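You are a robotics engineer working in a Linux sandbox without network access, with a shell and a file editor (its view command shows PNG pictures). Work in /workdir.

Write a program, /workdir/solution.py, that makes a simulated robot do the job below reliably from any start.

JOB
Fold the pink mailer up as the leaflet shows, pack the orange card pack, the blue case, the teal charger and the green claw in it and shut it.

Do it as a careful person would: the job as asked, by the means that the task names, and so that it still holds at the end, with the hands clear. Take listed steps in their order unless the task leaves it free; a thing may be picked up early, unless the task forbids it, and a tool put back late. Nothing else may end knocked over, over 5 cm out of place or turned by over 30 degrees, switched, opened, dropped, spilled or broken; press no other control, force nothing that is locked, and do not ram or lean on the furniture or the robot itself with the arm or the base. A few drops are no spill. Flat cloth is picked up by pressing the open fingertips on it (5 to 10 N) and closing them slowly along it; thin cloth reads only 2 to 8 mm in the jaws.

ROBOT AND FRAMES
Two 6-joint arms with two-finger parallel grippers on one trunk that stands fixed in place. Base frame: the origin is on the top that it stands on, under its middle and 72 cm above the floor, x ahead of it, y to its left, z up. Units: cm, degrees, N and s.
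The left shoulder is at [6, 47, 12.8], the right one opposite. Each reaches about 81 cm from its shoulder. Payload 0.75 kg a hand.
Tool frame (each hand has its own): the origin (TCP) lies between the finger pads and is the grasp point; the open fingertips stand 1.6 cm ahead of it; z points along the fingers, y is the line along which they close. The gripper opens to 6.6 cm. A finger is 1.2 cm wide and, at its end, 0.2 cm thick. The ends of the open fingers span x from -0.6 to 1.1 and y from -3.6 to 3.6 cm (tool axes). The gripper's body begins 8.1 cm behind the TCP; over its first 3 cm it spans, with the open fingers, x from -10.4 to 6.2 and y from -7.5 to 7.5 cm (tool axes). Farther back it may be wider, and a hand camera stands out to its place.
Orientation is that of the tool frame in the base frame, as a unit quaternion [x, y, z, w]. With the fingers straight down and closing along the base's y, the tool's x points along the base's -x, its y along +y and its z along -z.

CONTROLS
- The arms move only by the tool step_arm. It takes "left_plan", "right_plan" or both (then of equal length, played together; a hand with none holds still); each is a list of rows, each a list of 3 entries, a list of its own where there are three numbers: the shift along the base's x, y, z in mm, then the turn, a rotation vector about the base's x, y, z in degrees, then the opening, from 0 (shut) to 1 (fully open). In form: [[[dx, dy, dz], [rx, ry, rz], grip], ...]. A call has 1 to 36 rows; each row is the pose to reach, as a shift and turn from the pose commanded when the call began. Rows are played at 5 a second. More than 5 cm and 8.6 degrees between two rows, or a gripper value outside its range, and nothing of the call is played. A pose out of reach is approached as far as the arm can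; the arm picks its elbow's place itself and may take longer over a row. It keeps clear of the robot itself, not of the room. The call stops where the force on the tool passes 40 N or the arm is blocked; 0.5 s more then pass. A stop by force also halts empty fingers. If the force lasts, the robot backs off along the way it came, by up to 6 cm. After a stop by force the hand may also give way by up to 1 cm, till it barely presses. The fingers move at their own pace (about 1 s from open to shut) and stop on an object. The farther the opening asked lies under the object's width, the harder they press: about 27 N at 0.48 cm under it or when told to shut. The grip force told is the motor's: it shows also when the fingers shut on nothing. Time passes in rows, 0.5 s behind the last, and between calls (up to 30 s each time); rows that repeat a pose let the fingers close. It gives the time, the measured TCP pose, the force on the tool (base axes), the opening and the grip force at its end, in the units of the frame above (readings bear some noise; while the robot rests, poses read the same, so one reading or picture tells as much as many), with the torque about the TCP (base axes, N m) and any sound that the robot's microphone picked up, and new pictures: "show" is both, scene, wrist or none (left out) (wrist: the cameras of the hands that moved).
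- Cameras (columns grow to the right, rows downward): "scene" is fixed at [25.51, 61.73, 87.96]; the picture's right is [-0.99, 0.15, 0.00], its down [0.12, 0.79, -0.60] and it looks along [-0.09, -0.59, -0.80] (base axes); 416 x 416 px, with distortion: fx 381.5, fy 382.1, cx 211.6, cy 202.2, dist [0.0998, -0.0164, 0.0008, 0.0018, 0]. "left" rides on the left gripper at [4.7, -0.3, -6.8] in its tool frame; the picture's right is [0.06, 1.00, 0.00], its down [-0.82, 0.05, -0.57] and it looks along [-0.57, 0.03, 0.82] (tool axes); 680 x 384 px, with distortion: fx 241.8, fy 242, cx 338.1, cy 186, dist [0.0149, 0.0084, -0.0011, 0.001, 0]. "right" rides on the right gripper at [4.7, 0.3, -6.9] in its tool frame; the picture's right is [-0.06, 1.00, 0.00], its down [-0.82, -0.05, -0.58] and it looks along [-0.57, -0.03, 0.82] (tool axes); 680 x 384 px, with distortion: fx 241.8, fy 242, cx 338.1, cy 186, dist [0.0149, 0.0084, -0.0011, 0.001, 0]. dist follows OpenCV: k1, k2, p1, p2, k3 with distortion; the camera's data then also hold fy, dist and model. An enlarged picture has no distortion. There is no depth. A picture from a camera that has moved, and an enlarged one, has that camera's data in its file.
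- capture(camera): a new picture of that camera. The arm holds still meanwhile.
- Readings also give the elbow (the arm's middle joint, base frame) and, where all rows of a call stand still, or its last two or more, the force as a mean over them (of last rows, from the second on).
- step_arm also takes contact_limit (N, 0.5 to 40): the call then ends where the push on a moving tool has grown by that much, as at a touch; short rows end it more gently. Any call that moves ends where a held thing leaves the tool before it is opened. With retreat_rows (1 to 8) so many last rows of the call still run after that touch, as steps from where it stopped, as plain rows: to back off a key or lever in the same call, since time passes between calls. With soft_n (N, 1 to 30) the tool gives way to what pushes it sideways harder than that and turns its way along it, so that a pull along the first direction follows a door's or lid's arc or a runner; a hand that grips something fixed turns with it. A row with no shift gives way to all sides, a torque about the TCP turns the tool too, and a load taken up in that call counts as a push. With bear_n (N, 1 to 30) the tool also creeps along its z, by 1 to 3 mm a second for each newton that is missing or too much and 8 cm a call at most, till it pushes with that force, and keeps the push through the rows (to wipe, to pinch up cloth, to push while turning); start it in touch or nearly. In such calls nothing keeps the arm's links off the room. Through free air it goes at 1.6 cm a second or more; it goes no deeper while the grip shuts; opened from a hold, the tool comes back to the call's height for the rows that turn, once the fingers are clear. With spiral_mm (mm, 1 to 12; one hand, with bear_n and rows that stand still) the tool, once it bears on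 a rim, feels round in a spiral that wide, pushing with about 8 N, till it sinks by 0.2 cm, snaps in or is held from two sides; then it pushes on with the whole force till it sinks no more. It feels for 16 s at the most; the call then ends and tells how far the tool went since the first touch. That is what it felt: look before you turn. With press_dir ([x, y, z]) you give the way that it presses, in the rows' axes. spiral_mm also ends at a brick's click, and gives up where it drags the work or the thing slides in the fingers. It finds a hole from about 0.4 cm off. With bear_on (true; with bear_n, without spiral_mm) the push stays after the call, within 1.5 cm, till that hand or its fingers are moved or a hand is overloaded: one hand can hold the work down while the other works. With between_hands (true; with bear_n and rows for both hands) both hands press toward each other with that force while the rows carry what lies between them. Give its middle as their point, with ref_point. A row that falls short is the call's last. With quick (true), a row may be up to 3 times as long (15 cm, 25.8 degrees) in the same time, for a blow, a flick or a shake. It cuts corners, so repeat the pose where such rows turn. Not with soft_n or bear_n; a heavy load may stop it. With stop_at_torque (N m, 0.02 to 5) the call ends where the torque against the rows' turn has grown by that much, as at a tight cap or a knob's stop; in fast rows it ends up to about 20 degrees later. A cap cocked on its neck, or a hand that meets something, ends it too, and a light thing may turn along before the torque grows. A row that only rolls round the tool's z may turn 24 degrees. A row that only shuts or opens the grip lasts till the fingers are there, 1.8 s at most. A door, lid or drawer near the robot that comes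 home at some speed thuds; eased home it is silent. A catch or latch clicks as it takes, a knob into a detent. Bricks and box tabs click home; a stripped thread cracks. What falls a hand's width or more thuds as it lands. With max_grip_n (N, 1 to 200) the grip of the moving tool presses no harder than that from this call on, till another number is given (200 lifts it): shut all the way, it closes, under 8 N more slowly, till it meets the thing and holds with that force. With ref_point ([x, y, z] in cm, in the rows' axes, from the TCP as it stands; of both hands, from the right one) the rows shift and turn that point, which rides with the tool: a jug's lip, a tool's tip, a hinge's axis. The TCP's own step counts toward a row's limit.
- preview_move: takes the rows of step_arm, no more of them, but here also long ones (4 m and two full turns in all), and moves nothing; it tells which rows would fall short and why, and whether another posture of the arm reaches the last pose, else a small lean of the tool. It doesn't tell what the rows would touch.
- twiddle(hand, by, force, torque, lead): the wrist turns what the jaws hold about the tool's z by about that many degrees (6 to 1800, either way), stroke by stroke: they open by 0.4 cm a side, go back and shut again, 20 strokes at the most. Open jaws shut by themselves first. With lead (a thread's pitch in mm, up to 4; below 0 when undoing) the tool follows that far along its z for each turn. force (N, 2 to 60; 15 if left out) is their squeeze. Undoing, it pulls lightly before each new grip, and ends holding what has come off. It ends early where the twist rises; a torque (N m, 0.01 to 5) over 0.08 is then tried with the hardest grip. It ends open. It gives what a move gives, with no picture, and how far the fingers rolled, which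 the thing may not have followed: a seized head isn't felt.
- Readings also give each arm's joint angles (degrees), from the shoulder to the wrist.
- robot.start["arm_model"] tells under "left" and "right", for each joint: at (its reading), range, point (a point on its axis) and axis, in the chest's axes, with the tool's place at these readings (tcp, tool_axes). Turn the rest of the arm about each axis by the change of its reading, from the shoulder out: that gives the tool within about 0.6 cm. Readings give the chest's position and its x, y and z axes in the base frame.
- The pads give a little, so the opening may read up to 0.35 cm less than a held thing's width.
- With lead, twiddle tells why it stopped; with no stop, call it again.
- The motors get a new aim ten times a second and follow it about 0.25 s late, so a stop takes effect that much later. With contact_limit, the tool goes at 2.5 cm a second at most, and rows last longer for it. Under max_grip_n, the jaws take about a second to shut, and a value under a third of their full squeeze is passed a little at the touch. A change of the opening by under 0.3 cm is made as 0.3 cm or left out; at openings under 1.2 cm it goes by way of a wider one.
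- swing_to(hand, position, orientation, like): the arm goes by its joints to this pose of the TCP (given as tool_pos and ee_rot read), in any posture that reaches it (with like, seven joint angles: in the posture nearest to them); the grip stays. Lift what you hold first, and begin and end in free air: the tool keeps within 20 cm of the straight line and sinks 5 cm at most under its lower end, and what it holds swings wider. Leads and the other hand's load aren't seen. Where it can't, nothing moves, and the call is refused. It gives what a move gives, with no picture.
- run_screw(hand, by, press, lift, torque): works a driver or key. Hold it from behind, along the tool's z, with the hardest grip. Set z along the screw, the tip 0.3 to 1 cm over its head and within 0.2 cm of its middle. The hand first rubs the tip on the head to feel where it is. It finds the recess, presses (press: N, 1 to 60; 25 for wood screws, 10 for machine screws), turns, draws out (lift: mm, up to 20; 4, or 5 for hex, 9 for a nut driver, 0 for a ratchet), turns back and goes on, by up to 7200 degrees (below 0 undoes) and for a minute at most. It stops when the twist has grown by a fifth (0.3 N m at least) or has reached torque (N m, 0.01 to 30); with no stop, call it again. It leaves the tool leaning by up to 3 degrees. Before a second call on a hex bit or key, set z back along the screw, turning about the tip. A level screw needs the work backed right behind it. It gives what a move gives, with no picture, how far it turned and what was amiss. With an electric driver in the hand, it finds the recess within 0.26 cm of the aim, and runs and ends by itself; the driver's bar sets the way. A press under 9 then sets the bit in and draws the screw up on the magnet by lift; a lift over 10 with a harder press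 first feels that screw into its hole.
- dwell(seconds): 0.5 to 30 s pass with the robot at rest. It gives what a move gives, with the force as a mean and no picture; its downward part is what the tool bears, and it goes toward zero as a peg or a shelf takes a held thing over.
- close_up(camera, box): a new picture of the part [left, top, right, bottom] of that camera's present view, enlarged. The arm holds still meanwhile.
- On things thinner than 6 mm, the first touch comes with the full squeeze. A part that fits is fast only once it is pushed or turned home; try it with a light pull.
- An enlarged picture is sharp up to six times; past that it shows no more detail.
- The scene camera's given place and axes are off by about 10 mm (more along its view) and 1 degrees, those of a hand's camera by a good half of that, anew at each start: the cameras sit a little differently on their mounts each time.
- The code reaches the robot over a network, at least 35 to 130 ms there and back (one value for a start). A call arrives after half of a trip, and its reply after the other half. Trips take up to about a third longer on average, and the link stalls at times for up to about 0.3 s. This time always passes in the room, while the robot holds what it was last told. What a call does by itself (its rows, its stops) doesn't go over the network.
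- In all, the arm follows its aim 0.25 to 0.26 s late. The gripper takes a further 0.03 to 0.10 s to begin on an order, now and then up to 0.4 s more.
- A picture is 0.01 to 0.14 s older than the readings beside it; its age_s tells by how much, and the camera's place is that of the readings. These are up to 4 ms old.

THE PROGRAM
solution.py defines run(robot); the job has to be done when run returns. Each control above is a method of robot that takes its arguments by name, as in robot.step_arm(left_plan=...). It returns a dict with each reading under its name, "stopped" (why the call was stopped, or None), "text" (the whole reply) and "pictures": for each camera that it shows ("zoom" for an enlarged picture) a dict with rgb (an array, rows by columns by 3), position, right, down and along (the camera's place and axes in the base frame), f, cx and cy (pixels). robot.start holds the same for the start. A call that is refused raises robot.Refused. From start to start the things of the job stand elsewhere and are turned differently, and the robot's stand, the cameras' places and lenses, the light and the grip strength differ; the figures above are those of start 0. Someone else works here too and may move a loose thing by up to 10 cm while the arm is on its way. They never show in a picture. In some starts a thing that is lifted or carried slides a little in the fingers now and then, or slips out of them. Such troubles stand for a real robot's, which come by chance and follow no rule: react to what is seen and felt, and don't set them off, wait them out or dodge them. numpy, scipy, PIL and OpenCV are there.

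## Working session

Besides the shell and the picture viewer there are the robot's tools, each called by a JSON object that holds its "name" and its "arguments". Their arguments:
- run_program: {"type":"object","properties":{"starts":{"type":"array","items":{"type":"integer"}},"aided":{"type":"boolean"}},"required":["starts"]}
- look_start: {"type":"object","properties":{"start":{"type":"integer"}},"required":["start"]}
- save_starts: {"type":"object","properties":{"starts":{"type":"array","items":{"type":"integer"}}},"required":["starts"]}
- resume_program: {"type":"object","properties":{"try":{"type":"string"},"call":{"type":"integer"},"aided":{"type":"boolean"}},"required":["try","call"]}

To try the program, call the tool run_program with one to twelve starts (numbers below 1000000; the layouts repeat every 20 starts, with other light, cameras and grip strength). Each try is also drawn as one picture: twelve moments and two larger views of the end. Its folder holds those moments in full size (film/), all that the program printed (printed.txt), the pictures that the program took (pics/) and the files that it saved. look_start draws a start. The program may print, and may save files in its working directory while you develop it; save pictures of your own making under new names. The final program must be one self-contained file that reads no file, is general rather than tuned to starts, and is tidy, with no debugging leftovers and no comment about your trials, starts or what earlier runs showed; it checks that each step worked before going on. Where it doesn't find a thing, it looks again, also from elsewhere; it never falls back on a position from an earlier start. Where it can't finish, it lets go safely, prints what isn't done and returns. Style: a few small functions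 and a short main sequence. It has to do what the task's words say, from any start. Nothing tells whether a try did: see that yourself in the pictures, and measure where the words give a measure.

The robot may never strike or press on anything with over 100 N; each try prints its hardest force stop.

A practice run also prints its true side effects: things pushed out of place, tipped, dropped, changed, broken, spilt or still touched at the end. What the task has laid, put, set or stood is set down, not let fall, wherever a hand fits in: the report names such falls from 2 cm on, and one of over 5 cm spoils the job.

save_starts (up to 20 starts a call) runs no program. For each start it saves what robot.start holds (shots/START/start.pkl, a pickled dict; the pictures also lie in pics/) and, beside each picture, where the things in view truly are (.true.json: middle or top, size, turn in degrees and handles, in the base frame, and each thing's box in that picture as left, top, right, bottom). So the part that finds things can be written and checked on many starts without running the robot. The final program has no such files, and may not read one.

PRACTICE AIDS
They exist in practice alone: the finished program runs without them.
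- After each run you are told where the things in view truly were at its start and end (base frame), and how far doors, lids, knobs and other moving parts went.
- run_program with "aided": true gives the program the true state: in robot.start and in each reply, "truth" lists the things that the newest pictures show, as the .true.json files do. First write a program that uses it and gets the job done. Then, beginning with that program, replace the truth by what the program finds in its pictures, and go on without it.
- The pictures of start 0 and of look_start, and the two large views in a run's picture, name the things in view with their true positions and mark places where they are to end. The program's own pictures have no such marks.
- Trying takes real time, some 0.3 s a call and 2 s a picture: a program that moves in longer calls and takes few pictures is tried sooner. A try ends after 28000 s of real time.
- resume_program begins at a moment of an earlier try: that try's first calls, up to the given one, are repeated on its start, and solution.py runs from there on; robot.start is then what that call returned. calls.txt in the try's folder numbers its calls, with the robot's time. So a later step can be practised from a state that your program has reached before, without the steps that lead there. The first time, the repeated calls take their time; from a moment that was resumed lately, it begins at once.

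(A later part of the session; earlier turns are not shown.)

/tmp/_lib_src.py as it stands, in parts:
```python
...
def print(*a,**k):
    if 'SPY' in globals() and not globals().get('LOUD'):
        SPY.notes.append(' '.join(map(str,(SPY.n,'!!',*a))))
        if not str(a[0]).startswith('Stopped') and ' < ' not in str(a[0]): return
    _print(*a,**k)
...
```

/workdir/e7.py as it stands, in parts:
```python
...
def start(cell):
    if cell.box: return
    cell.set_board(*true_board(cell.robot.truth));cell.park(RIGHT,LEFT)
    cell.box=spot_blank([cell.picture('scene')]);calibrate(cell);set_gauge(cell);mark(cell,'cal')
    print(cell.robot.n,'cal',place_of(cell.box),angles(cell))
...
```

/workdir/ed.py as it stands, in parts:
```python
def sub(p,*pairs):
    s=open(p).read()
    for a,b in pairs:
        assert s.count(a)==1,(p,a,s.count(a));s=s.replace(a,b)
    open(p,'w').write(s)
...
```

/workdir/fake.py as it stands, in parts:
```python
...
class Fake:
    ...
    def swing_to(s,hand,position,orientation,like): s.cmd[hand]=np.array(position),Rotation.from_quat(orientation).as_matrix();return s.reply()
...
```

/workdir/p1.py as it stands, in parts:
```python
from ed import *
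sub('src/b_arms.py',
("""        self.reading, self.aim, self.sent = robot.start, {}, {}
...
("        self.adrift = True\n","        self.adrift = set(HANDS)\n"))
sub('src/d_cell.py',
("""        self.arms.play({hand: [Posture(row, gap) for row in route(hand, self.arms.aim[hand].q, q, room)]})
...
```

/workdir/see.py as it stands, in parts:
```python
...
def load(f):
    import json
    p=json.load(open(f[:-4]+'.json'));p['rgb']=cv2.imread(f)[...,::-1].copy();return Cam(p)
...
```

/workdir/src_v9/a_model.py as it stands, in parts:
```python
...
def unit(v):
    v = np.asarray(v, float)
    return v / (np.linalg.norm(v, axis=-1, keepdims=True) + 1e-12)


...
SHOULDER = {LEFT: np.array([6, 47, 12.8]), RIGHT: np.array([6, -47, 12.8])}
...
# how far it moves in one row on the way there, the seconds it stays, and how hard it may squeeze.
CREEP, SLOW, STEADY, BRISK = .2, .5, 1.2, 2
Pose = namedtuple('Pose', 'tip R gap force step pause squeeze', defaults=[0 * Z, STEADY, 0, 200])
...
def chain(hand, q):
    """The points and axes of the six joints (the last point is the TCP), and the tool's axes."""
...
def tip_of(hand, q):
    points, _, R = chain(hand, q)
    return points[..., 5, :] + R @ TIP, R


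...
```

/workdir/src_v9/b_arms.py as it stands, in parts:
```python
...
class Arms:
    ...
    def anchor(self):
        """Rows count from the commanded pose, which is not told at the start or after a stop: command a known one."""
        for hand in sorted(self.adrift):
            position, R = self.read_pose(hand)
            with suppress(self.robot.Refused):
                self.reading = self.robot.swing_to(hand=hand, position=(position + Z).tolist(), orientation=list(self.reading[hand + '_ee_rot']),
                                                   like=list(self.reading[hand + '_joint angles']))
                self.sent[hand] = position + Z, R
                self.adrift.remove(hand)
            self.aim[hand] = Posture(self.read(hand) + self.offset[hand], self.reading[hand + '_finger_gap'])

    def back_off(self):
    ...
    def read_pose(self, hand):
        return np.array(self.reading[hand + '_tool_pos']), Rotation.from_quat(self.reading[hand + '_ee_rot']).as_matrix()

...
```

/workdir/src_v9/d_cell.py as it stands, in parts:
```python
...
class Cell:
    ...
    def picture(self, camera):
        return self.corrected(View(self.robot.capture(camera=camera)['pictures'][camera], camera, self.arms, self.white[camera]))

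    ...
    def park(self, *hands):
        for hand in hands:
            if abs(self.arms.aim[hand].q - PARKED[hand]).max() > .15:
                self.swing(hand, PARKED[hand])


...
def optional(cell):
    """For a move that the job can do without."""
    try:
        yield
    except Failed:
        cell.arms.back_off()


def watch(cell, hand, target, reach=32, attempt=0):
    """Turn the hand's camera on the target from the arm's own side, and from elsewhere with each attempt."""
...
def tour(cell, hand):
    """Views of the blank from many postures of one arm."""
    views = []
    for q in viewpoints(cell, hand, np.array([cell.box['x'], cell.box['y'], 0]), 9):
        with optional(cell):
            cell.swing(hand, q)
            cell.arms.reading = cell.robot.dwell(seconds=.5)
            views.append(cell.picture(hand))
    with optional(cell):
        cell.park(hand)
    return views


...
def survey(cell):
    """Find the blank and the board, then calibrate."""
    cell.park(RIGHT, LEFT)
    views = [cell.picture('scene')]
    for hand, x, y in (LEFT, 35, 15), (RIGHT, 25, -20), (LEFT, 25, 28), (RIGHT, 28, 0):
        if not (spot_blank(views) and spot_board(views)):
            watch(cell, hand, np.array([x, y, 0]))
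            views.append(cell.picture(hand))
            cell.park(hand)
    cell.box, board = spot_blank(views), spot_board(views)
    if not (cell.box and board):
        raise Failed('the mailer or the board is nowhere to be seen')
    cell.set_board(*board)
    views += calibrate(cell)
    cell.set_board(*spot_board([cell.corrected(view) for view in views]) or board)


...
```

```bash
cd /workdir && cat src/e_plan.py; for d in runs/052_*; do echo $d; cut -c1-220 $d/printed.txt; done
```

```text
# ---------------------------------------------------------------- one hand holds, the other works

class Work(NamedTuple):
    paths: list                         # any one of them does the work; like the holds, they are in the mailer's frame
    holds: list = []                    # short paths, one of which the other hand takes first
    stages: list = []                   # the creases' angles on the way
    result: dict = {}                   # those that the work should leave
    held: dict = {}                     # those that the hold brings about
    hands: tuple = HANDS
    drawbacks: list = 0                 # added to the cost of each path
    spared: np.ndarray = POLE[1:]       # balls in the base frame that the lid has to keep off
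    stroke: Callable = Arms.follow


Plan = namedtuple('Plan', 'cost way worker path hold')
Drag = namedtuple('Drag', 'count strain hold balls')

HOLD_FORCE, DRAG_FORCE = 12, 5
TABLE_TOP = [0, 0, CARD - 1e4, 1e4]     # as a ball


def place_of(box):
    return np.array([box['x'], box['y'], box['yaw']])


def at_place(place, pose):
    """A pose of the mailer's frame in the base frame, for one place of the mailer or many."""
    R = turn(place[..., 2:] * Z)
    return pose._replace(tip=R @ pose.tip + place * [1, 1, 0], R=R @ pose.R, force=R @ pose.force)


def on_box(cell, path):
    return [at_place(place_of(cell.box), pose) for pose in path]


def shaped(box, changes=()):
    """The mailer in its own frame, with some creases at other angles."""
    return {**box, 'x': 0, 'y': 0, 'yaw': 0, 'tipped': 0, **dict(changes)}


def raised(*shapes):
    """Balls for the card that is off the table."""
    card = np.unique(np.vstack([box_balls(shape) for shape in shapes]).round(1), axis=0)
    return np.vstack([card[card[:, 2] > .6], [0, 0, -9, 0]])


def presses(*spots, brace=0 * Z):
    """Holds with the shut fingers on card that lies on the table, braced sideways with this force."""
    holds = []
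    for (x, y), tilt, bearing, roll in product(spots, (10, 28, 44), range(0, 360, 30), (0, 90, -90)):
        tip, R = np.array([x, y, CARD + (.2 if roll else .6) * sin(tilt)]), pointing(bearing, tilt, roll)
        holds.append([Pose(tip + 7 * Z, R, 0), Pose(tip + .6 * Z, R, 0), Pose(tip, R, 0, step=SLOW), Pose(tip, R, 0, -.7 * HOLD_FORCE * Z),
                      Pose(tip, R, 0, brace - HOLD_FORCE * Z)])
    return holds


def pinch(shape, name, spot, slant, flip):
    """A hold on a panel at a spot of the blank. At slant 0 the hand comes over the edge that faces the crease."""
    R, shift = frame_of(shape, name)
    y, z = flip * Z, -turn(slant * Z) @ PANELS[name].outward
    tip, R = R @ [*spot, CARD / 2] + shift, R @ np.transpose([np.cross(y, z), y, z])
    return [Pose(tip - 5 * R[:, 2], R, 4), Pose(tip, R, 4), Pose(tip, R, 0), Pose(tip, R, 0), Pose(tip, R, 0)]


def clear_places(cell, places, shapes, spared=POLE[1:]):
    """How much room the mailer has at each place, from the things around it and from falling off the table."""
    def least(chart, points):
        points = np.unique(np.vstack([np.round(points * [.7, .7, 0]) / .7, 0 * Z]), axis=0)
        return in_parts(lambda part: sample(chart, (points @ turn(part[:, 2:] * Z).swapaxes(1, 2) + part[:, None] - grid[0, 0])[..., :2]).min(1), places)

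    def away(things):
        return distance(np.dstack([grid, grid[..., 2]]), things * [1, 1, 0, 1])

    grid = table_grid((-40, -80), (80, 80), 1.)
    outline = np.vstack([placed(frames(shape), EDGE[RIM], EDGE_PANEL[RIM]) for shape in shapes])
    weights = np.array([placed(frames(shape), FACE, FACE_PANEL).mean(0) for shape in shapes])
    card, stands, others = raised(*shapes)[:, :3], np.vstack([POLE, *BASES.values()]), cell.furniture[len(ROUND_POLE):]
    return np.min([least(away(others[others[:, 2] < 4]), outline) + .5,
                   least(away(stands[stands[:, 2] < 4]), card[card[:, 2] < 10]) + 1,        # flat card passes under the robot's feet
                   least(away(stands[stands[:, 2] > 9]), card),
                   least(away(spared), card[card[:, 2] > 7]) + 1,
                   least(cell.inland(grid), np.c_[PANELS['floor'].outline, np.zeros(4)]) + 4,
                   least(cell.inland(grid), weights) - 3.5], 0)


class Ways:
    """The places of the mailer on a grid through its present one (which comes first), and the shortest free way to slide it to each."""
    STEP, SIZE, CORNER = np.array([2, 2, 10]), (22, 40, 36), np.array([0, -40, -180])
    MOVES = np.array(list(product((-1, 0, 1), repeat=3)))
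    STRIDES = np.linalg.norm(MOVES * [2, 2, 3], axis=1) + 1e3 * ~MOVES.any(1)

    def __init__(self, cell):
        self.start = place_of(cell.box)
        self.places = (self.start - self.CORNER + np.argwhere(np.ones(self.SIZE)) * self.STEP) % (self.STEP * self.SIZE) + self.CORNER
        room = clear_places(cell, self.places, [shaped(cell.box)])
        free = (room > np.minimum(1, room[0] - .6 + .1 * self.remoteness(self.start))) & (self.places - self.CORNER >= [2, 2, 0]).all(1)
        free &= cell.box['lid'] < 45
        self.stuck = free & has_handle(cell.box)        # where no hand gets at the front wall
        for hold, hand in product(handles(cell.box) * has_handle(cell.box), HANDS):
            self.stuck[self.stuck] = ~holdable(cell, hand, hold, self.places[self.stuck], 1)[0]
        toll = np.where(free, np.maximum(0, 3 - room) ** 2 + 60 * self.stuck, np.inf).reshape(self.SIZE)
        self.length = np.full(self.SIZE, np.inf)
        self.length[0, 0, 0] = 0
        for _ in range(50):
            self.length = np.minimum(self.length, toll + grey_erosion(self.length, structure=-self.STRIDES.reshape(3, 3, 3), mode='wrap'))

    def remoteness(self, place):
        return np.linalg.norm(((self.places - place + 180) % 360 - 180) * [1, 1, .3], axis=1)

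    def to(self, index):
        trail = [np.array(np.unravel_index(index, self.SIZE))]
        while (trail[0] % self.SIZE).any():
            near = trail[0] + self.MOVES
            trail.insert(0, near[(self.length[tuple((near % self.SIZE).T)] + self.STRIDES).argmin()])
        shares = np.linspace(0, len(trail) - 1, max(2 * len(trail) - 1, 9 * (index > 0)))
        way = np.transpose([np.interp(shares, range(len(trail)), part) for part in (trail - trail[0]).T]) * self.STEP + self.start
        return gaussian_filter1d(np.pad(way, ((4, 4), (0, 0)), 'reflect', reflect_type='odd'), 2, axis=0, truncate=2)[4:-4]


def awkwardness(q):
    return np.maximum(0, 1 - leeway(q) / 25) ** 2 + np.maximum(0, abs(q[..., 3]) - 1.4) ** 2 + 2 * np.maximum(0, abs(q[..., 2] - 1.7) - .6)


def strain(cell, hand, poses, places):
    """For each place of the mailer, how awkward the poses are for this arm; infinite where it cannot take them."""
    cost, left, before = np.zeros(len(places)), np.arange(len(places)), None
    for pose in poses:
        there = at_place(places[left], pose)
        q = joints_for(hand, there.tip, there.R)
        fine = (leeway(q) > 2) & ((pose.force[2] > -1.9 or pose.tip[2] > 3) | (cell.inland(there.tip) > 3.5))
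        if before is not None:
            fine &= abs(q - before).max(1) < 2
        cost[left] = np.where(fine, np.maximum(cost[left], awkwardness(q) + .04 * max(0, -pose.force[2]) * (1 + pose.R[2, 2])), np.inf)
        left, before = left[fine], q[fine]
    return cost


def ends(path):
    return path[:1] + path[-1:]


def swept(path):
    return np.array([hand_balls(*pose[:3]) for pose in path])


def arms_room(cell, place, worker, path, hold, card):
    """How far both arms keep off the room, each other and (behind the hands) the mailer."""
    card = np.c_[card[:, :3] @ turn(place[2] * Z).T + place * [1, 1, 0], card[:, 3]]
    arms = []
    for hand, poses in [(worker, path[::2] + path[-1:])] + [(OTHER[worker], ends(hold))] * bool(hold):
        poses = [at_place(place, pose) for pose in poses]
        q = joints_for(hand, np.array([p.tip for p in poses]), np.array([p.R for p in poses]))
        balls = arm_balls(hand, q, max(p.gap for p in poses))
        yield distance(balls[:, :19], ROUND_BASE[hand]).min()
        yield distance(balls[:, 8:], np.vstack([cell.furniture, BASES[OTHER[hand]]])).min()
        yield distance(balls[:, :8], cell.furniture).min() + .7
        yield distance(balls[:, 19:], card).min()
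        arms.append(balls.reshape(-1, 4))
    if hold:
        yield distance(*arms).min()


def choose(cell, work, reluctance, slack=0):
    """Where the mailer should lie for this work, and which hand takes which path and hold.
    After a setback it tries other ways, and on a crowded table it makes do with less room."""
    def whim(count):
        return len(cell.setbacks) * random.uniform(0, .15, count)

    random = np.random.default_rng(len(cell.setbacks))
    shapes = [shaped(cell.box)] + [shaped(cell.box, work.held | stage) for stage in [{}, *work.stages]]
    card, still = raised(*shapes), box_balls(shapes[1])
    still = np.vstack([still[np.ptp([box_balls(shaped(shape)) for shape in shapes[1:]], axis=0).max(1) < .01], TABLE_TOP])
    holds = [hold for hold in work.holds
             if (distance(swept(hold[-1:])[:, 8:], raised(shapes[-1])) if hold[0].gap else distance(swept(hold[-1:]), card)).min() > .5]
    ways = Ways(cell)
    length, room = ways.length.ravel(), clear_places(cell, ways.places, shapes, work.spared)
    room[0] += 1.2
    effort = (reluctance * (length > 0) + (.3 * (ways.places[:, 2] != ways.places[0, 2]) + .025 * length) * (.2 if has_handle(cell.box) else 1)
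              + .1 * np.maximum(0, 4 - room) + sum(.3 * np.maximum(0, 1 - ways.remoteness(place) / 12) for place in cell.setbacks))
    usable = np.flatnonzero((room > 2 - slack) & (effort < np.inf) & ((ways.places[:, 0] > 7) | (length == 0)))
    scrape = [np.interp(distance(swept(path)[:, 8:], still).min(), [-.3, 1], [.5, 0], left=np.inf) for path in work.paths]
    if work.holds:
        apart = [distance(swept([hold[-1] for hold in holds]), np.vstack(swept(path))).min(1) for path in work.paths if holds]
    else:
        holds, apart = [[]], np.full((len(work.paths), 1), 9)
    options = []
    for worker in work.hands:
        costs = np.array([effort[usable] + strain(cell, worker, path, ways.places[usable]) + cost
                          for path, cost in zip(work.paths, scrape + whim(len(scrape)) + work.drawbacks)])
        best = np.argsort(costs.min(0))[:900]
        holding = np.array([strain(cell, OTHER[worker], ends(hold), ways.places[usable[best]]) for hold in holds]) + whim((len(holds), 1))
        for path, cost, gaps in zip(work.paths, costs[:, best], apart):
            total = cost + holding + np.where(gaps > 1, .1 * np.maximum(0, 4 - gaps), np.inf)[:, None]
            options += [(total[h, p], usable[best[p]], worker, path, holds[h]) for p, h in enumerate(total.argmin(0)) if total[h, p] < np.inf]
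    for cost, index, *how in sorted(options, key=lambda option: option[0])[:800]:
        if all(gap > (1.3 if index else .7) - slack / 4 for gap in arms_room(cell, ways.places[index], *how, card)):
            return Plan(cost, ways.to(index), *how)
    if slack > 2:
        raise Failed('no place on the table suits this step')
    return choose(cell, work, reluctance, slack + .7)


def difficulty(cell, work):
    with suppress(Failed):
        return choose(cell, work, .4).cost
    return np.inf


def has_handle(box):
    return bool(box['front'] > 60)


def handles(box):
    return [bearing_down(hold, 5) for hold in holding_front(box, (-3, 3, -6, 6), box['front'] + 3)]


def holdable(cell, hand, hold, places, margin=0):
    """For each place of the mailer, whether the hand can keep this hold there, and its posture."""
    q = joints_for(hand, *(pose := at_place(places, hold[-1]))[:2])
    fine = (leeway(q) > 6 + 6 * margin) & ((cell.inland(pose.tip) > 3.5) | (hold[0].gap > 0))
    fine[fine] = leeway(joints_for(hand, *at_place(places[fine], hold[0])[:2])) > 4 * margin - 2
    if fine.any():
        balls, places = arm_balls(hand, q[fine], 0), places[fine]
        local = np.dstack([(balls[..., :3] - places[:, None] * [1, 1, 0]) @ turn(places[:, 2:] * Z), balls[..., 3]])
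        fine[fine] = np.c_[distance(balls, cell.furniture) - 1.5 - margin, distance(balls[:, :19], ROUND_BASE[hand]) - margin,
                           distance(local[:, 8:], raised(shaped(cell.box))) - .6].min(1) > 0
    return fine, q


def drag(cell, hand, holds, way, margin=0):
    """The hold with which this hand takes the mailer through most places of the way."""
    options = []
    for hold in holds:
        fine, q = holdable(cell, hand, hold, way, margin)
        effort = (awkwardness(q) * fine.cumprod()).max() + 1 + hold[-1].R[2, 2]
        options.append((fine.cumprod().sum(), effort, hold, q))
    *best, q = max(options, key=lambda option: option[0] / 2 - option[1])
    return Drag(*best, arm_balls(hand, q, 0))


def best_drag(cell, way):
    """The part of the way for the next slide, and the holds. Until the front wall gives a handle, it takes both hands to turn the blank."""
    options = []
    if has_handle(cell.box):
        groups = [handles(cell.box)]
    else:
        groups = [presses(spot) for spot in [(x, 0) for x in range(-21, 22, 7)] + [(-5, 20), (5, 20)]]
        for left, right in product(*([drag(cell, hand, holds, way) for holds in groups] for hand in HANDS)):
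            apart = [distance(a, b).min() > 2 for a, b in zip(left.balls, right.balls)]
            count, span = min(left.count, right.count, np.cumprod(apart).sum()), np.linalg.norm(left.hold[0].tip - right.hold[0].tip)
            if count > 3 and span > 13 and np.ptp(way[:, 2]) > 3:
                options.append((count / 2 - left.strain - right.strain - 30 / span, way[:count], {LEFT: left.hold, RIGHT: right.hold}))
        way = way * [1, 1, 0] + way[0] * Z
    for margin in 0, -.5, -1:
        options = options or [(one.count / 2 - one.strain - np.linalg.norm(one.hold[-1].tip) / 8, way[:one.count], {hand: one.hold})
                              for hand, holds in product(HANDS, groups) if (one := drag(cell, hand, holds, way, margin)).count > 2 + margin]
    if not options:
        raise Failed('neither hand can slide the mailer')
    return max(options, key=lambda option: option[0])[1:]


def take_hold(cell, hand, hold):
    path = on_box(cell, hold)
    cell.travel(hand, path[0])
    cell.arms.follow(hand, path[1:])
    if hold[0].gap > hold[-1].gap and cell.arms.pose(hand).gap < .06:
        raise Failed('the fingers missed the card')


def letting_go(hold):
    first, last = ends(hold)
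    away = -6 * last.R[:, 2] if first.gap else first.tip - last.tip
    return [Pose(last.tip, last.R, last.gap), Pose(last.tip, last.R, first.gap), Pose(last.tip + away, last.R, first.gap)]


def force_share(hand, tips):
    """Close to the shoulder a hand has to press less, since the joints' friction adds much to its force reading there."""
    return np.interp(np.linalg.norm((tips - SHOULDER[hand])[:, :2], axis=1).min(), [23, 32], [.45, 1])


def slide(cell, way):
    """Slide the mailer along a way, as far as one hold allows."""
    way, holds = best_drag(cell, way)
    cell.park(*HANDS)
    paths = {}
    for hand, hold in holds.items():
        share = 1 if hold[0].gap else force_share(hand, at_place(way, hold[-1]).tip)
        hold = [pose._replace(force=share * pose.force) for pose in hold]
        take_hold(cell, hand, hold)
        poses = [at_place(place, hold[-1]) for place in way]
        paths[hand] = [b if hold[0].gap else b._replace(force=b.force + share * DRAG_FORCE * unit(b.tip - a.tip), step=SLOW) for a, b in zip(poses, poses[1:])]
    try:
        cell.arms.move(paths)
    finally:
        tip, R, *_ = cell.arms.pose(hand)
        cell.box.update(zip(('x', 'y', 'yaw'), way[np.argmin([np.linalg.norm(p.tip - tip) + 9 * np.linalg.norm(p.R - R) for p in poses])]))
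    cell.arms.move({hand: [at_place(way[-1], pose) for pose in letting_go(hold)] for hand, hold in holds.items()})
    look(cell)


def set_upright(cell):
    """Press down a side that is still flat."""
    holds = presses(*[(x * side, 1) for side in SIDE if cell.box['outer' + SIDE[side]] < cell.box['outer' + SIDE[-side]] + 7 for x in (15, 20)])
    drags = {hand: drag(cell, hand, holds, place_of(cell.box)[None]) for hand in HANDS}
    hand = max(HANDS, key=lambda hand: 9 * drags[hand].count - drags[hand].strain)
    cell.park(OTHER[hand])
    take_hold(cell, hand, drags[hand].hold + letting_go(drags[hand].hold))
    cell.box['tipped'] = 0
    look(cell)


def arrange(cell, work):
    """Bring the mailer to a place that suits the work."""
    for reluctance in .4, .8, 1.2, 2, 3, 5, 9, 9:
        if cell.box['tipped'] > 10:
            set_upright(cell)
        elif len((plan := choose(cell, work, reluctance)).way) > 1:
            slide(cell, plan.way)
        else:
            return plan
    raise Failed('the mailer does not slide to where it is needed')


def perform(cell, work):
    plan = arrange(cell, work)
    holder, release = OTHER[plan.worker], []
    cell.park(plan.worker if plan.hold else holder)
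    cell.unsure = [name for name in work.held | work.result if not name.startswith(('top', 'inner'))]
    if plan.hold:
        release = on_box(cell, letting_go(plan.hold))
        take_hold(cell, holder, plan.hold)
        cell.box.update(work.held)
    glance(cell)
    path = on_box(cell, plan.path)
    cell.travel(plan.worker, path[0])
    work.stroke(cell.arms, plan.worker, path[1:])
    cell.box.update(work.result)
    cell.arms.follow(holder, release)
    look(cell)
runs/052_start212
folding the back ear-: stopped in row 4 (right hand): the force on the tool passed its limit at 40 N (the readings are from after the stop); the commanded pose is now the measured one
runs/052_start213
packing the teal charger: the teal charger could not be picked up
packing the green claw: the green claw could not be picked up
runs/052_start214
runs/052_start215
folding the back ear-: stopped in row 7 (right hand): the force on the tool passed its limit at 40 N (the readings are from after the stop); the commanded pose is now the measured one
folding the back ear-: stopped in row 8 (right hand): the force on the tool passed its limit at 40 N (the readings are from after the stop); the commanded pose is now the measured one
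runs/052_start216
runs/052_start217
folding the back ear-: stopped in row 8 (right hand): the force on the tool passed its limit at 40 N (the readings are from after the stop); the commanded pose is now the measured one
runs/052_start218
runs/052_start219
runs/052_start220
runs/052_start221
runs/052_start222
Stopped: stopped in row 21 (right hand): the arm was blocked; the commanded pose is now the measured one. Not done: fold the mailer, pack the orange card pack, pack the blue case, pack the teal charger, pack the green cl
runs/052_start223
folding the front: stopped in row 30 (right hand): the force on the tool passed its limit at 40 N (the readings are from after the stop); the commanded pose is now the measured one
packing the orange card pack: the orange card pack could not be picked up
```

```bash
cd /workdir && cat > t40.py <<'E'
import pickle,glob,numpy as np,solution as S
np.set_printoptions(precision=1,suppress=True,linewidth=200)
rows=[]
for d in sorted(glob.glob('runs/04[6-9]_*')+glob.glob('runs/05[01]_*')):
    try: L=pickle.load(open(d+'/log.pkl','rb'))
    except Exception: continue
    for a,e in zip(L,L[1:]):
        t=e['tag']
        if e['call']!='step_arm': continue
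        stop=e.get('stopped') and 'limit' in e['stopped']
        if not t and not stop: continue
        h=('left' if t[-1]=='l' else 'right') if not stop else ('left' if 'left hand' in e['stopped'] else 'right')
        q=a['aim'][h][0]; pts,ax,R=S.chain(h,q); tip=S.tip_of(h,q)[0]
        r=np.linalg.norm((pts[4]-S.SHOULDER[h])[:2])
        pry=t[:2] in('fr','be') and a['aim'][h][1]>6 and tip[2]<3.3 and e['clock']-a['clock']>1.2
        if stop or pry and e['clock']-a['clock']>6: rows.append((r,d[5:],t,bool(stop),np.degrees(q),np.array(a[h+'_wrist_force']),e['stopped'][:18] if stop else ''))
rows.sort(key=lambda r:r[0])
print(len(rows))
for r in rows:
    if r[3]: print('%.1f'%r[0],*r[1:])
R=np.array([r[0] for r in rows if not r[3]]);print(np.histogram(R,[0,8,10,12,14,16,20,25,30,60]))
E
python3 t40.py
```

```text
161
22.0 049_start139 o- r True [-12.4  -4.9 146.5  43.6  70.3 -53.6] [ 0.  -1.5  3.3] stopped in row 7 (
22.3 049_start139 o- r True [-14.5   0.6 147.   45.5  67.6 -59.1] [ 6.6 -3.7 -5.8] stopped in row 5 (
22.4 049_start139 o- r True [-14.7   0.7 146.9  45.5  67.6 -59.1] [ 7.1 -2.3 -5.7] stopped in row 5 (
27.5 046_start86 fr r True [ 10.2   3.3 135.3  51.6  67.2 134.2] [ 2.8 -0.7  5.2] stopped in row 14 
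27.6 046_start86 fr r True [ 14.6   1.  134.1  47.   62.5 -38.1] [ 2.2 -1.   5.3] stopped in row 14 
27.8 048_start106 fr r True [ 15.6  -1.8 132.4  45.5  65.4 -34.3] [  4.2 -15.6  24.5] stopped in row 5 (
28.0 050_start146 fr r True [ 12.    9.1 135.5  54.8  62.9 -50.5] [ 1.2 -3.5  9.6] stopped in row 8 (
28.1 048_start106 fr r True [ 12.3   9.2 135.4  54.7  62.9 -50.4] [ 1.2 -4.1 10.1] stopped in row 8 (
28.1 047_start86 fr r True [ 13.3   9.2 135.3  55.4  62.4 -50. ] [  8.3 -22.3  24.7] stopped in row 1 (
28.3 046_start86 fr r True [ 10.9   1.4 132.4  50.2  70.2 -41.8] [ 3.4 -0.9  5.3] stopped in row 12 
29.7 046_start98 be- r True [121.6   6.6 130.6 -51.9  67.3  44. ] [ 2.6 -7.2  1.5] stopped in row 14 
30.0 046_start98 be- r True [121.7   7.  130.1 -51.7  67.6  43.5] [ 3.6 -7.1  2.2] stopped in row 14 
30.2 050_start143 slide r True [ 67.7   8.  129.9  15.1  67.4 -68.1] [ 2.6  5.6 27.6] stopped in row 4 (
30.3 050_start143 slide r True [ 67.1   8.1 129.6  14.4  67.7 -69.2] [ 3.   3.1 27.9] stopped in row 6 (
30.5 048_start100 be- r True [ 113.5   12.4  130.1  -59.7   59.3 -134.6] [-4.2 -1.7 10.7] stopped in row 8 (
30.6 048_start103 slide r True [ 73.9   8.6 128.9  21.5  64.7 -58.1] [ 1.1  7.9 28.5] stopped in row 6 (
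30.8 046_start85 ba r True [  7.7  17.1 130.1  34.   92.   19.5] [ 1.3 -0.3  2.8] stopped in row 6 (
30.8 050_start142 slide r True [ 72.7   8.8 128.6  18.6  66.3 -62.6] [-2.4 -1.3 21.7] stopped in row 14 
31.0 050_start143 slide r True [ 66.2   9.2 128.   12.3  68.9 -72. ] [ 2.   8.6 25.5] stopped in row 5 (
31.1 050_start143 slide r True [ 65.9   9.3 127.9  11.8  69.1 -72.7] [ 3.   4.9 27.4] stopped in row 20 
31.3 046_start83 slide r True [ 79.2   9.6 127.4  25.9  62.3 129.4] [ 2.4  4.5 25.5] stopped in row 7 (
31.4 050_start143 slide r True [ 78.9   9.7 127.2  25.8  62.5 129.2] [ 0.   2.7 26.1] stopped in row 23 
31.4 048_start103 slide r True [ 79.    9.7 127.2  25.8  62.5 129.3] [ 2.3  2.6 26.3] stopped in row 13 
32.2 050_start158 ba r True [ 10.5  18.5 126.9  38.2  91.5  22.8] [ 1.  -0.5  3. ] stopped in row 6 (
32.6 046_start96 slide r True [ 33.1  -1.2 115.9   0.3  65.3  -9.6] [1.5 0.5 5.5] stopped in row 6 (
32.8 046_start96 slide r True [ 33.8  -0.9 115.5   0.   65.3  -9.6] [2.2 0.8 5.3] stopped in row 6 (
33.1 046_start96 slide r True [ 33.8  -0.2 114.8   0.   65.5  -9.8] [2.  1.8 5. ] stopped in row 6 (
33.2 050_start146 ba r True [ 14.1  20.  124.7  39.3  92.   23.8] [ 2.3 -1.1  3.4] stopped in row 6 (
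33.4 046_start96 slide r True [ 34.6   0.3 114.1   0.1  65.6  -8. ] [0.2 1.  5.9] stopped in row 6 (
33.8 046_start96 slide r True [ 34.8   1.  113.3   0.1  65.7  -7.8] [1.2 1.2 4.8] stopped in row 6 (
34.0 046_start86 slide r True [ 64.9  18.5 122.7  28.   76.5 -64.9] [ 2.9  4.6 20.8] stopped in row 22 
34.0 049_start102 slide r True [ 69.9  18.6 122.7  28.   76.5 -65. ] [ 0.1 -3.6 25.5] stopped in row 6 (
34.1 050_start143 ba r True [ 17.7  20.9 122.6  51.8  86.1  31. ] [3.4 0.8 5. ] stopped in row 6 (
34.1 050_start143 ba r True [ 17.4  20.9 122.6  51.6  86.2  30.9] [3.8 0.4 4.1] stopped in row 6 (
34.1 050_start142 slide r True [ 63.5  18.7 122.3  16.4  80.8 -75.2] [ 1.6  2.5 25.8] stopped in row 27 
34.2 050_start143 ba r True [ 17.3  21.1 122.5  51.5  86.4  30.7] [4.7 0.3 4.8] stopped in row 6 (
34.3 046_start96 slide r True [ 34.8   1.8 112.2  -0.   65.9  -9. ] [1.5 2.  5.6] stopped in row 6 (
34.3 049_start102 slide r True [ 84.7  13.9 120.7  13.5  71.1 110.8] [-1.6  2.9 21.7] stopped in row 8 (
34.4 050_start142 slide r True [ 85.5  14.  120.5  13.9  71.  -68.6] [-1.3  2.9 23.5] stopped in row 13 
37.0 046_start81 ba r True [ 19.8  23.9 115.8  37.7  95.7  26. ] [3.5 1.  3.3] stopped in row 23 
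37.3 046_start86 fr r True [ 16.3  17.6 113.5  41.2  80.3 -48.1] [3.3 0.2 4.6] stopped in row 14 
41.5 049_start102 ba r True [ 18.6  29.7 104.5  36.1 101.   28.1] [-8.8 -5.2  2.1] stopped in row 26 
42.9 049_start102 ba r True [ 18.3  32.  100.9  35.1 103.4  27.7] [-10.6  -2.9   1.9] stopped in row 27 
45.2 046_start82 ba r True [ 22.   35.2  94.6  37.7 104.7  31.2] [-10.4  -5.8   2.2] stopped in row 27 
46.2 049_start114 laso r True [45.4 26.1 86.9  0.2 79.   5.7] [ 9.8  0.2 29.4] stopped in row 12 
46.9 050_start179 laso l True [-42.8  29.5  86.7   8.1  40.6 -15.6] [  9.8 -10.5  22.8] stopped in row 4 (
51.1 046_start81 fr r True [-75.3  39.9  74.8   0.7  37.3  88.6] [-1.8 -3.9 16.9] stopped in row 23 
52.7 048_start106 fr r True [ -77.9   43.2   68.6    8.7   41.1 -107.5] [-1.   0.6 13.2] stopped in row 27 
52.9 050_start159 laso l True [-66.1  41.1  65.6   6.2  49.8 -12.3] [  5.1 -13.   20.2] stopped in row 3 (
54.0 050_start159 laso l True [-66.9  44.5  62.    7.5  50.3 -15.4] [ 0.6 -1.6 17.4] stopped in row 4 (
55.2 048_start109 gcr l True [ -42.8   44.5   41.5  -15.7   90.3 -102.9] [-19.4  17.6  -6.3] stopped in row 15 
(array([  0,   0,   0,   0,   0,   0,   0,  10, 100]), array([ 0,  8, 10, 12, 14, 16, 20, 25, 30, 60]))
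```

```bash
cd /workdir && cat > t41.py <<'E'
import pickle,glob,numpy as np,solution as S
from itertools import groupby
np.set_printoptions(precision=0,suppress=True,linewidth=200)
rows=[]
for d in sorted(glob.glob('runs/04[89]_*')+glob.glob('runs/05[01]_*')):
    try: L=pickle.load(open(d+'/log.pkl','rb'))
    except Exception: continue
    for t,g in groupby(L,lambda e:e['tag']):
        g=[e for e in g if e['call']=='step_arm']
        if t[:2] not in('fr','be') or not g: continue
        h='left' if t[-1]=='l' else 'right'
        low=[e for e in g if e['aim'][h][1]>6 and S.tip_of(h,e['aim'][h][0])[0][2]<3.3]
        if len(low)<2: continue
        stop=any(e.get('stopped') for e in g)
        q=np.degrees(low[1]['aim'][h][0]);tip=S.tip_of(h,low[1]['aim'][h][0])[0]
        rows.append((q[2],d[10:]+t,stop,np.linalg.norm((tip-S.SHOULDER[h])[:2])))
rows.sort()
print(' '.join('%d%s'%(r[0],'*'*r[2]) for r in rows))
print([(r[1],round(r[0]),round(r[3]),r[2]) for r in rows[-14:]])
E
python3 t41.py; for s in 212 215 217 223; do grep -n -B3 -A3 swing_to runs/052_start$s/calls.txt | sed -n 6,16p | tr '\n' ';'; echo; done; cat fk.sh
```

```text
70 71 75 76 77 77 77 78 78 78 79 82 84 85 86 87 87 89 89 90 90 91 92 93 93 93 95 95 96 96 97 98 98 99 99 99 100 100 100 101 101 101 101 102 102 102 103 105 106 106 107 108 108 108 108 108 109 109 109 110 110 110 110 110 112 112 113 113 114 114 115 116 116 116 117 118 119 120 121 121 121 121 123 124 124 126 126 126 127 127 127 127 128 128 129 129 129* 130 130 130 131 131 131 131 131 131 132 133 135* 135* 135* 135 135 136*
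[('tart108be+ l', 131, 42, False), ('tart158fr r', 131, 30, False), ('tart118fr r', 131, 30, False), ('tart158be- r', 132, 31, False), ('tart110be+ l', 132, 42, False), ('tart112be- r', 132, 34, False), ('tart118be- r', 133, 31, False), ('tart117fr r', 133, 27, False), ('tart106fr r', 135, 29, True), ('tart146fr r', 135, 29, True), ('tart106fr r', 135, 29, True), ('tart146fr r', 136, 29, False), ('tart117be- r', 136, 30, False), ('tart106fr r', 137, 29, True)]
--;192-192 416.4 s step_arm;193-193 417.3 s step_arm;194-194 420.9 s step_arm;195:195 421.8 s swing_to;196:196 422.6 s swing_to;197-197 427.1 s step_arm;198-198 435.0 s step_arm;199-199 436.9 s step_arm;
--;202-202 432.9 s step_arm;203-203 433.9 s step_arm;204-204 437.5 s step_arm;205:205 438.3 s swing_to;206:206 439.1 s swing_to;207-207 441.2 s step_arm;208-208 449.0 s step_arm;209-209 451.1 s step_arm;--;226-226 485.6 s step_arm;
--;125-125 249.9 s step_arm;126-126 250.9 s step_arm;127-127 254.5 s step_arm;128:128 255.3 s swing_to;129:129 256.1 s swing_to;130-130 259.4 s step_arm;131-131 262.6 s step_arm;132-132 262.7 s close_up;
--;71-71 138.2 s step_arm;72-72 139.2 s step_arm;73-73 142.8 s step_arm;74:74 143.6 s swing_to;75:75 144.4 s swing_to;76-76 148.1 s step_arm;77-77 150.9 s step_arm;78-78 151.0 s close_up;--;462-462 1105.6 s step_arm;
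#!/bin/bash
export OMP_NUM_THREADS=1 OPENBLAS_NUM_THREADS=1
printf '%s\n' "$@" | xargs -P2 -n1 python3 /workdir/fake.py 2>&1 | grep -v ^Stopped | sort -n
```

```bash
cd /workdir && python3 - <<'E'
from ed import *
sub('src/b_arms.py',('''command a known one."""
        for hand in sorted(self.adrift):
            position, R = self.read_pose(hand)
            with suppress(self.robot.Refused):
                self.reading = self.robot.swing_to(hand=hand, position=(position + Z).tolist(), orientation=list(self.reading[hand + '_ee_rot']),
                                                   like=list(self.reading[hand + '_joint angles']))
                self.sent[hand] = position + Z, R
''','''command a known one.
        A stretched arm also draws in a little, elbow up."""
        for hand in sorted(self.adrift):
            (position, R), like = self.read_pose(hand), list(self.reading[hand + '_joint angles'])
            if like[3] < 33:
                position, like[3] = position - 3 * unit(position - SHOULDER[hand]), 45
            with suppress(self.robot.Refused):
                self.reading = self.robot.swing_to(hand=hand, position=(position + Z).tolist(), orientation=list(self.reading[hand + '_ee_rot']), like=like)
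                self.sent[hand] = position + Z, R
'''))
sub('src/a_model.py',('CREEP, SLOW, STEADY, BRISK = .2, .5, 1.2, 2','CREEP, SLOW, STEADY = .2, .5, 1.2'))
sub('src/d_cell.py',('''    cell.park(RIGHT, LEFT)
    views = [cell.picture('scene')]
''','''    for hand in (RIGHT, LEFT) * 2:
        with optional(cell):
            cell.park(hand)
    views = [cell.picture('scene')]
'''),('''            watch(cell, hand, np.array([x, y, 0]))
            views.append(cell.picture(hand))
            cell.park(hand)
''','''            with optional(cell):
                watch(cell, hand, np.array([x, y, 0]))
                views.append(cell.picture(hand))
                cell.park(hand)
'''))
E
grep -n BRISK src/*; (cat e0.py; echo "UNTIL='front';LOUD=1") > e_s.py; python3 build.py e_s.py
```

```text
(no output)
```

{"name": "save_starts", "arguments": {"starts": [300,302,303,304,308,309,310,312,315,319,322,323,324,329,339,342,343,349,362,363]}}

```text
shots/300: start.pkl, pics/000_scene.true.json, pics/000_right.true.json, pics/000_left.true.json
shots/302: start.pkl, pics/000_scene.true.json, pics/000_right.true.json, pics/000_left.true.json
shots/303: start.pkl, pics/000_scene.true.json, pics/000_right.true.json, pics/000_left.true.json
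shots/304: start.pkl, pics/000_scene.true.json, pics/000_right.true.json, pics/000_left.true.json
shots/308: start.pkl, pics/000_scene.true.json, pics/000_right.true.json, pics/000_left.true.json
shots/309: start.pkl, pics/000_scene.true.json, pics/000_right.true.json, pics/000_left.true.json
shots/310: start.pkl, pics/000_scene.true.json, pics/000_right.true.json, pics/000_left.true.json
shots/312: start.pkl, pics/000_scene.true.json, pics/000_right.true.json, pics/000_left.true.json
shots/315: start.pkl, pics/000_scene.true.json, pics/000_right.true.json, pics/000_left.true.json
shots/319: start.pkl, pics/000_scene.true.json, pics/000_right.true.json, pics/000_left.true.json
shots/322: start.pkl, pics/000_scene.true.json, pics/000_right.true.json, pics/000_left.true.json
shots/323: start.pkl, pics/000_scene.true.json, pics/000_right.true.json, pics/000_left.true.json
shots/324: start.pkl, pics/000_scene.true.json, pics/000_right.true.json, pics/000_left.true.json
shots/329: start.pkl, pics/000_scene.true.json, pics/000_right.true.json, pics/000_left.true.json
shots/339: start.pkl, pics/000_scene.true.json, pics/000_right.true.json, pics/000_left.true.json
shots/342: start.pkl, pics/000_scene.true.json, pics/000_right.true.json, pics/000_left.true.json
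shots/343: start.pkl, pics/000_scene.true.json, pics/000_right.true.json, pics/000_left.true.json
shots/349: start.pkl, pics/000_scene.true.json, pics/000_right.true.json, pics/000_left.true.json
shots/362: start.pkl, pics/000_scene.true.json, pics/000_right.true.json, pics/000_left.true.json
shots/363: start.pkl, pics/000_scene.true.json, pics/000_right.true.json, pics/000_left.true.json
```

{"name": "save_starts", "arguments": {"starts": [400,401,402,403,404,405,406,407,408,409,410,411,412,413,414,415,416,417,418,419]}}

```text
shots/400: start.pkl, pics/000_scene.true.json, pics/000_right.true.json, pics/000_left.true.json
shots/401: start.pkl, pics/000_scene.true.json, pics/000_right.true.json, pics/000_left.true.json
shots/402: start.pkl, pics/000_scene.true.json, pics/000_right.true.json, pics/000_left.true.json
shots/403: start.pkl, pics/000_scene.true.json, pics/000_right.true.json, pics/000_left.true.json
shots/404: start.pkl, pics/000_scene.true.json, pics/000_right.true.json, pics/000_left.true.json
shots/405: start.pkl, pics/000_scene.true.json, pics/000_right.true.json, pics/000_left.true.json
shots/406: start.pkl, pics/000_scene.true.json, pics/000_right.true.json, pics/000_left.true.json
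shots/407: start.pkl, pics/000_scene.true.json, pics/000_right.true.json, pics/000_left.true.json
shots/408: start.pkl, pics/000_scene.true.json, pics/000_right.true.json, pics/000_left.true.json
shots/409: start.pkl, pics/000_scene.true.json, pics/000_right.true.json, pics/000_left.true.json
shots/410: start.pkl, pics/000_scene.true.json, pics/000_right.true.json, pics/000_left.true.json
shots/411: start.pkl, pics/000_scene.true.json, pics/000_right.true.json, pics/000_left.true.json
shots/412: start.pkl, pics/000_scene.true.json, pics/000_right.true.json, pics/000_left.true.json
shots/413: start.pkl, pics/000_scene.true.json, pics/000_right.true.json, pics/000_left.true.json
shots/414: start.pkl, pics/000_scene.true.json, pics/000_right.true.json, pics/000_left.true.json
shots/415: start.pkl, pics/000_scene.true.json, pics/000_right.true.json, pics/000_left.true.json
shots/416: start.pkl, pics/000_scene.true.json, pics/000_right.true.json, pics/000_left.true.json
shots/417: start.pkl, pics/000_scene.true.json, pics/000_right.true.json, pics/000_left.true.json
shots/418: start.pkl, pics/000_scene.true.json, pics/000_right.true.json, pics/000_left.true.json
shots/419: start.pkl, pics/000_scene.true.json, pics/000_right.true.json, pics/000_left.true.json
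```

```bash
cd /workdir && python3 -c "
import pickle,numpy as np,os,json
for n in sorted(map(int,os.listdir('shots'))):
    if n<300: continue
    s=pickle.load(open(f'shots/{n}/start.pkl','rb'));p=s['pictures']['scene']
    print(n,np.round(p['position']).astype(int).tolist(),'f%d'%p['f'],'v',*[int(np.percentile(s['pictures'][c]['rgb'],85)) for c in ('scene','left')],'e',round(s['left_joint angles'][3]),round(s['right_joint angles'][3]))
"
```

```text
300 [65, -51, 85] f379 v 127 119 e 84 99
302 [21, -60, 93] f377 v 116 118 e 105 99
303 [72, 55, 69] f442 v 121 120 e 102 21
304 [72, 10, 84] f376 v 130 118 e 31 90
308 [59, -66, 125] f552 v 140 114 e 80 99
309 [114, -12, 148] f561 v 155 129 e 21 81
310 [34, -59, 92] f381 v 132 124 e 82 99
312 [43, -50, 94] f391 v 83 124 e 106 99
315 [97, 70, 82] f512 v 125 104 e 89 99
319 [95, -26, 40] f377 v 138 119 e 61 90
322 [105, 57, 79] f485 v 112 128 e 88 99
323 [20, -103, 102] f560 v 120 126 e 102 99
324 [67, 16, 85] f376 v 116 122 e 48 73
329 [76, 5, 80] f397 v 118 110 e 38 74
339 [-10, -1, 63] f192 v 127 119 e 48 81
342 [68, 51, 76] f447 v 132 111 e 91 30
343 [31, -60, 92] f367 v 124 130 e 98 99
349 [103, -11, 38] f415 v 139 120 e 31 76
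362 [72, 50, 70] f415 v 140 146 e 102 99
363 [60, 47, 88] f478 v 128 113 e 98 99
400 [98, -77, 147] f561 v 133 134 e 99 99
401 [77, 3, 90] f428 v 113 117 e 77 80
402 [57, 29, 90] f354 v 132 110 e 102 99
403 [69, 52, 73] f469 v 122 122 e 92 28
404 [41, -19, 103] f366 v 120 117 e 28 84
405 [-29, -60, 72] f425 v 126 125 e 43 92
406 [-10, -47, 87] f342 v 140 136 e 71 83
407 [97, -8, 114] f561 v 156 118 e 52 82
408 [46, 55, 85] f444 v 162 123 e 92 32
409 [89, 2, 65] f412 v 124 121 e 57 81
410 [66, 42, 80] f444 v 128 122 e 95 99
411 [97, -4, 66] f473 v 133 124 e 63 82
412 [61, -50, 87] f376 v 124 114 e 102 99
413 [97, -3, 119] f561 v 162 138 e 72 75
414 [-14, -58, 82] f365 v 132 122 e 59 75
415 [38, -64, 85] f409 v 132 117 e 83 99
416 [0, -85, 60] f323 v 139 113 e 40 81
417 [96, -19, 62] f418 v 118 113 e 54 78
418 [94, 9, 115] f561 v 118 130 e 57 64
419 [85, -21, 66] f378 v 125 133 e 57 78
```

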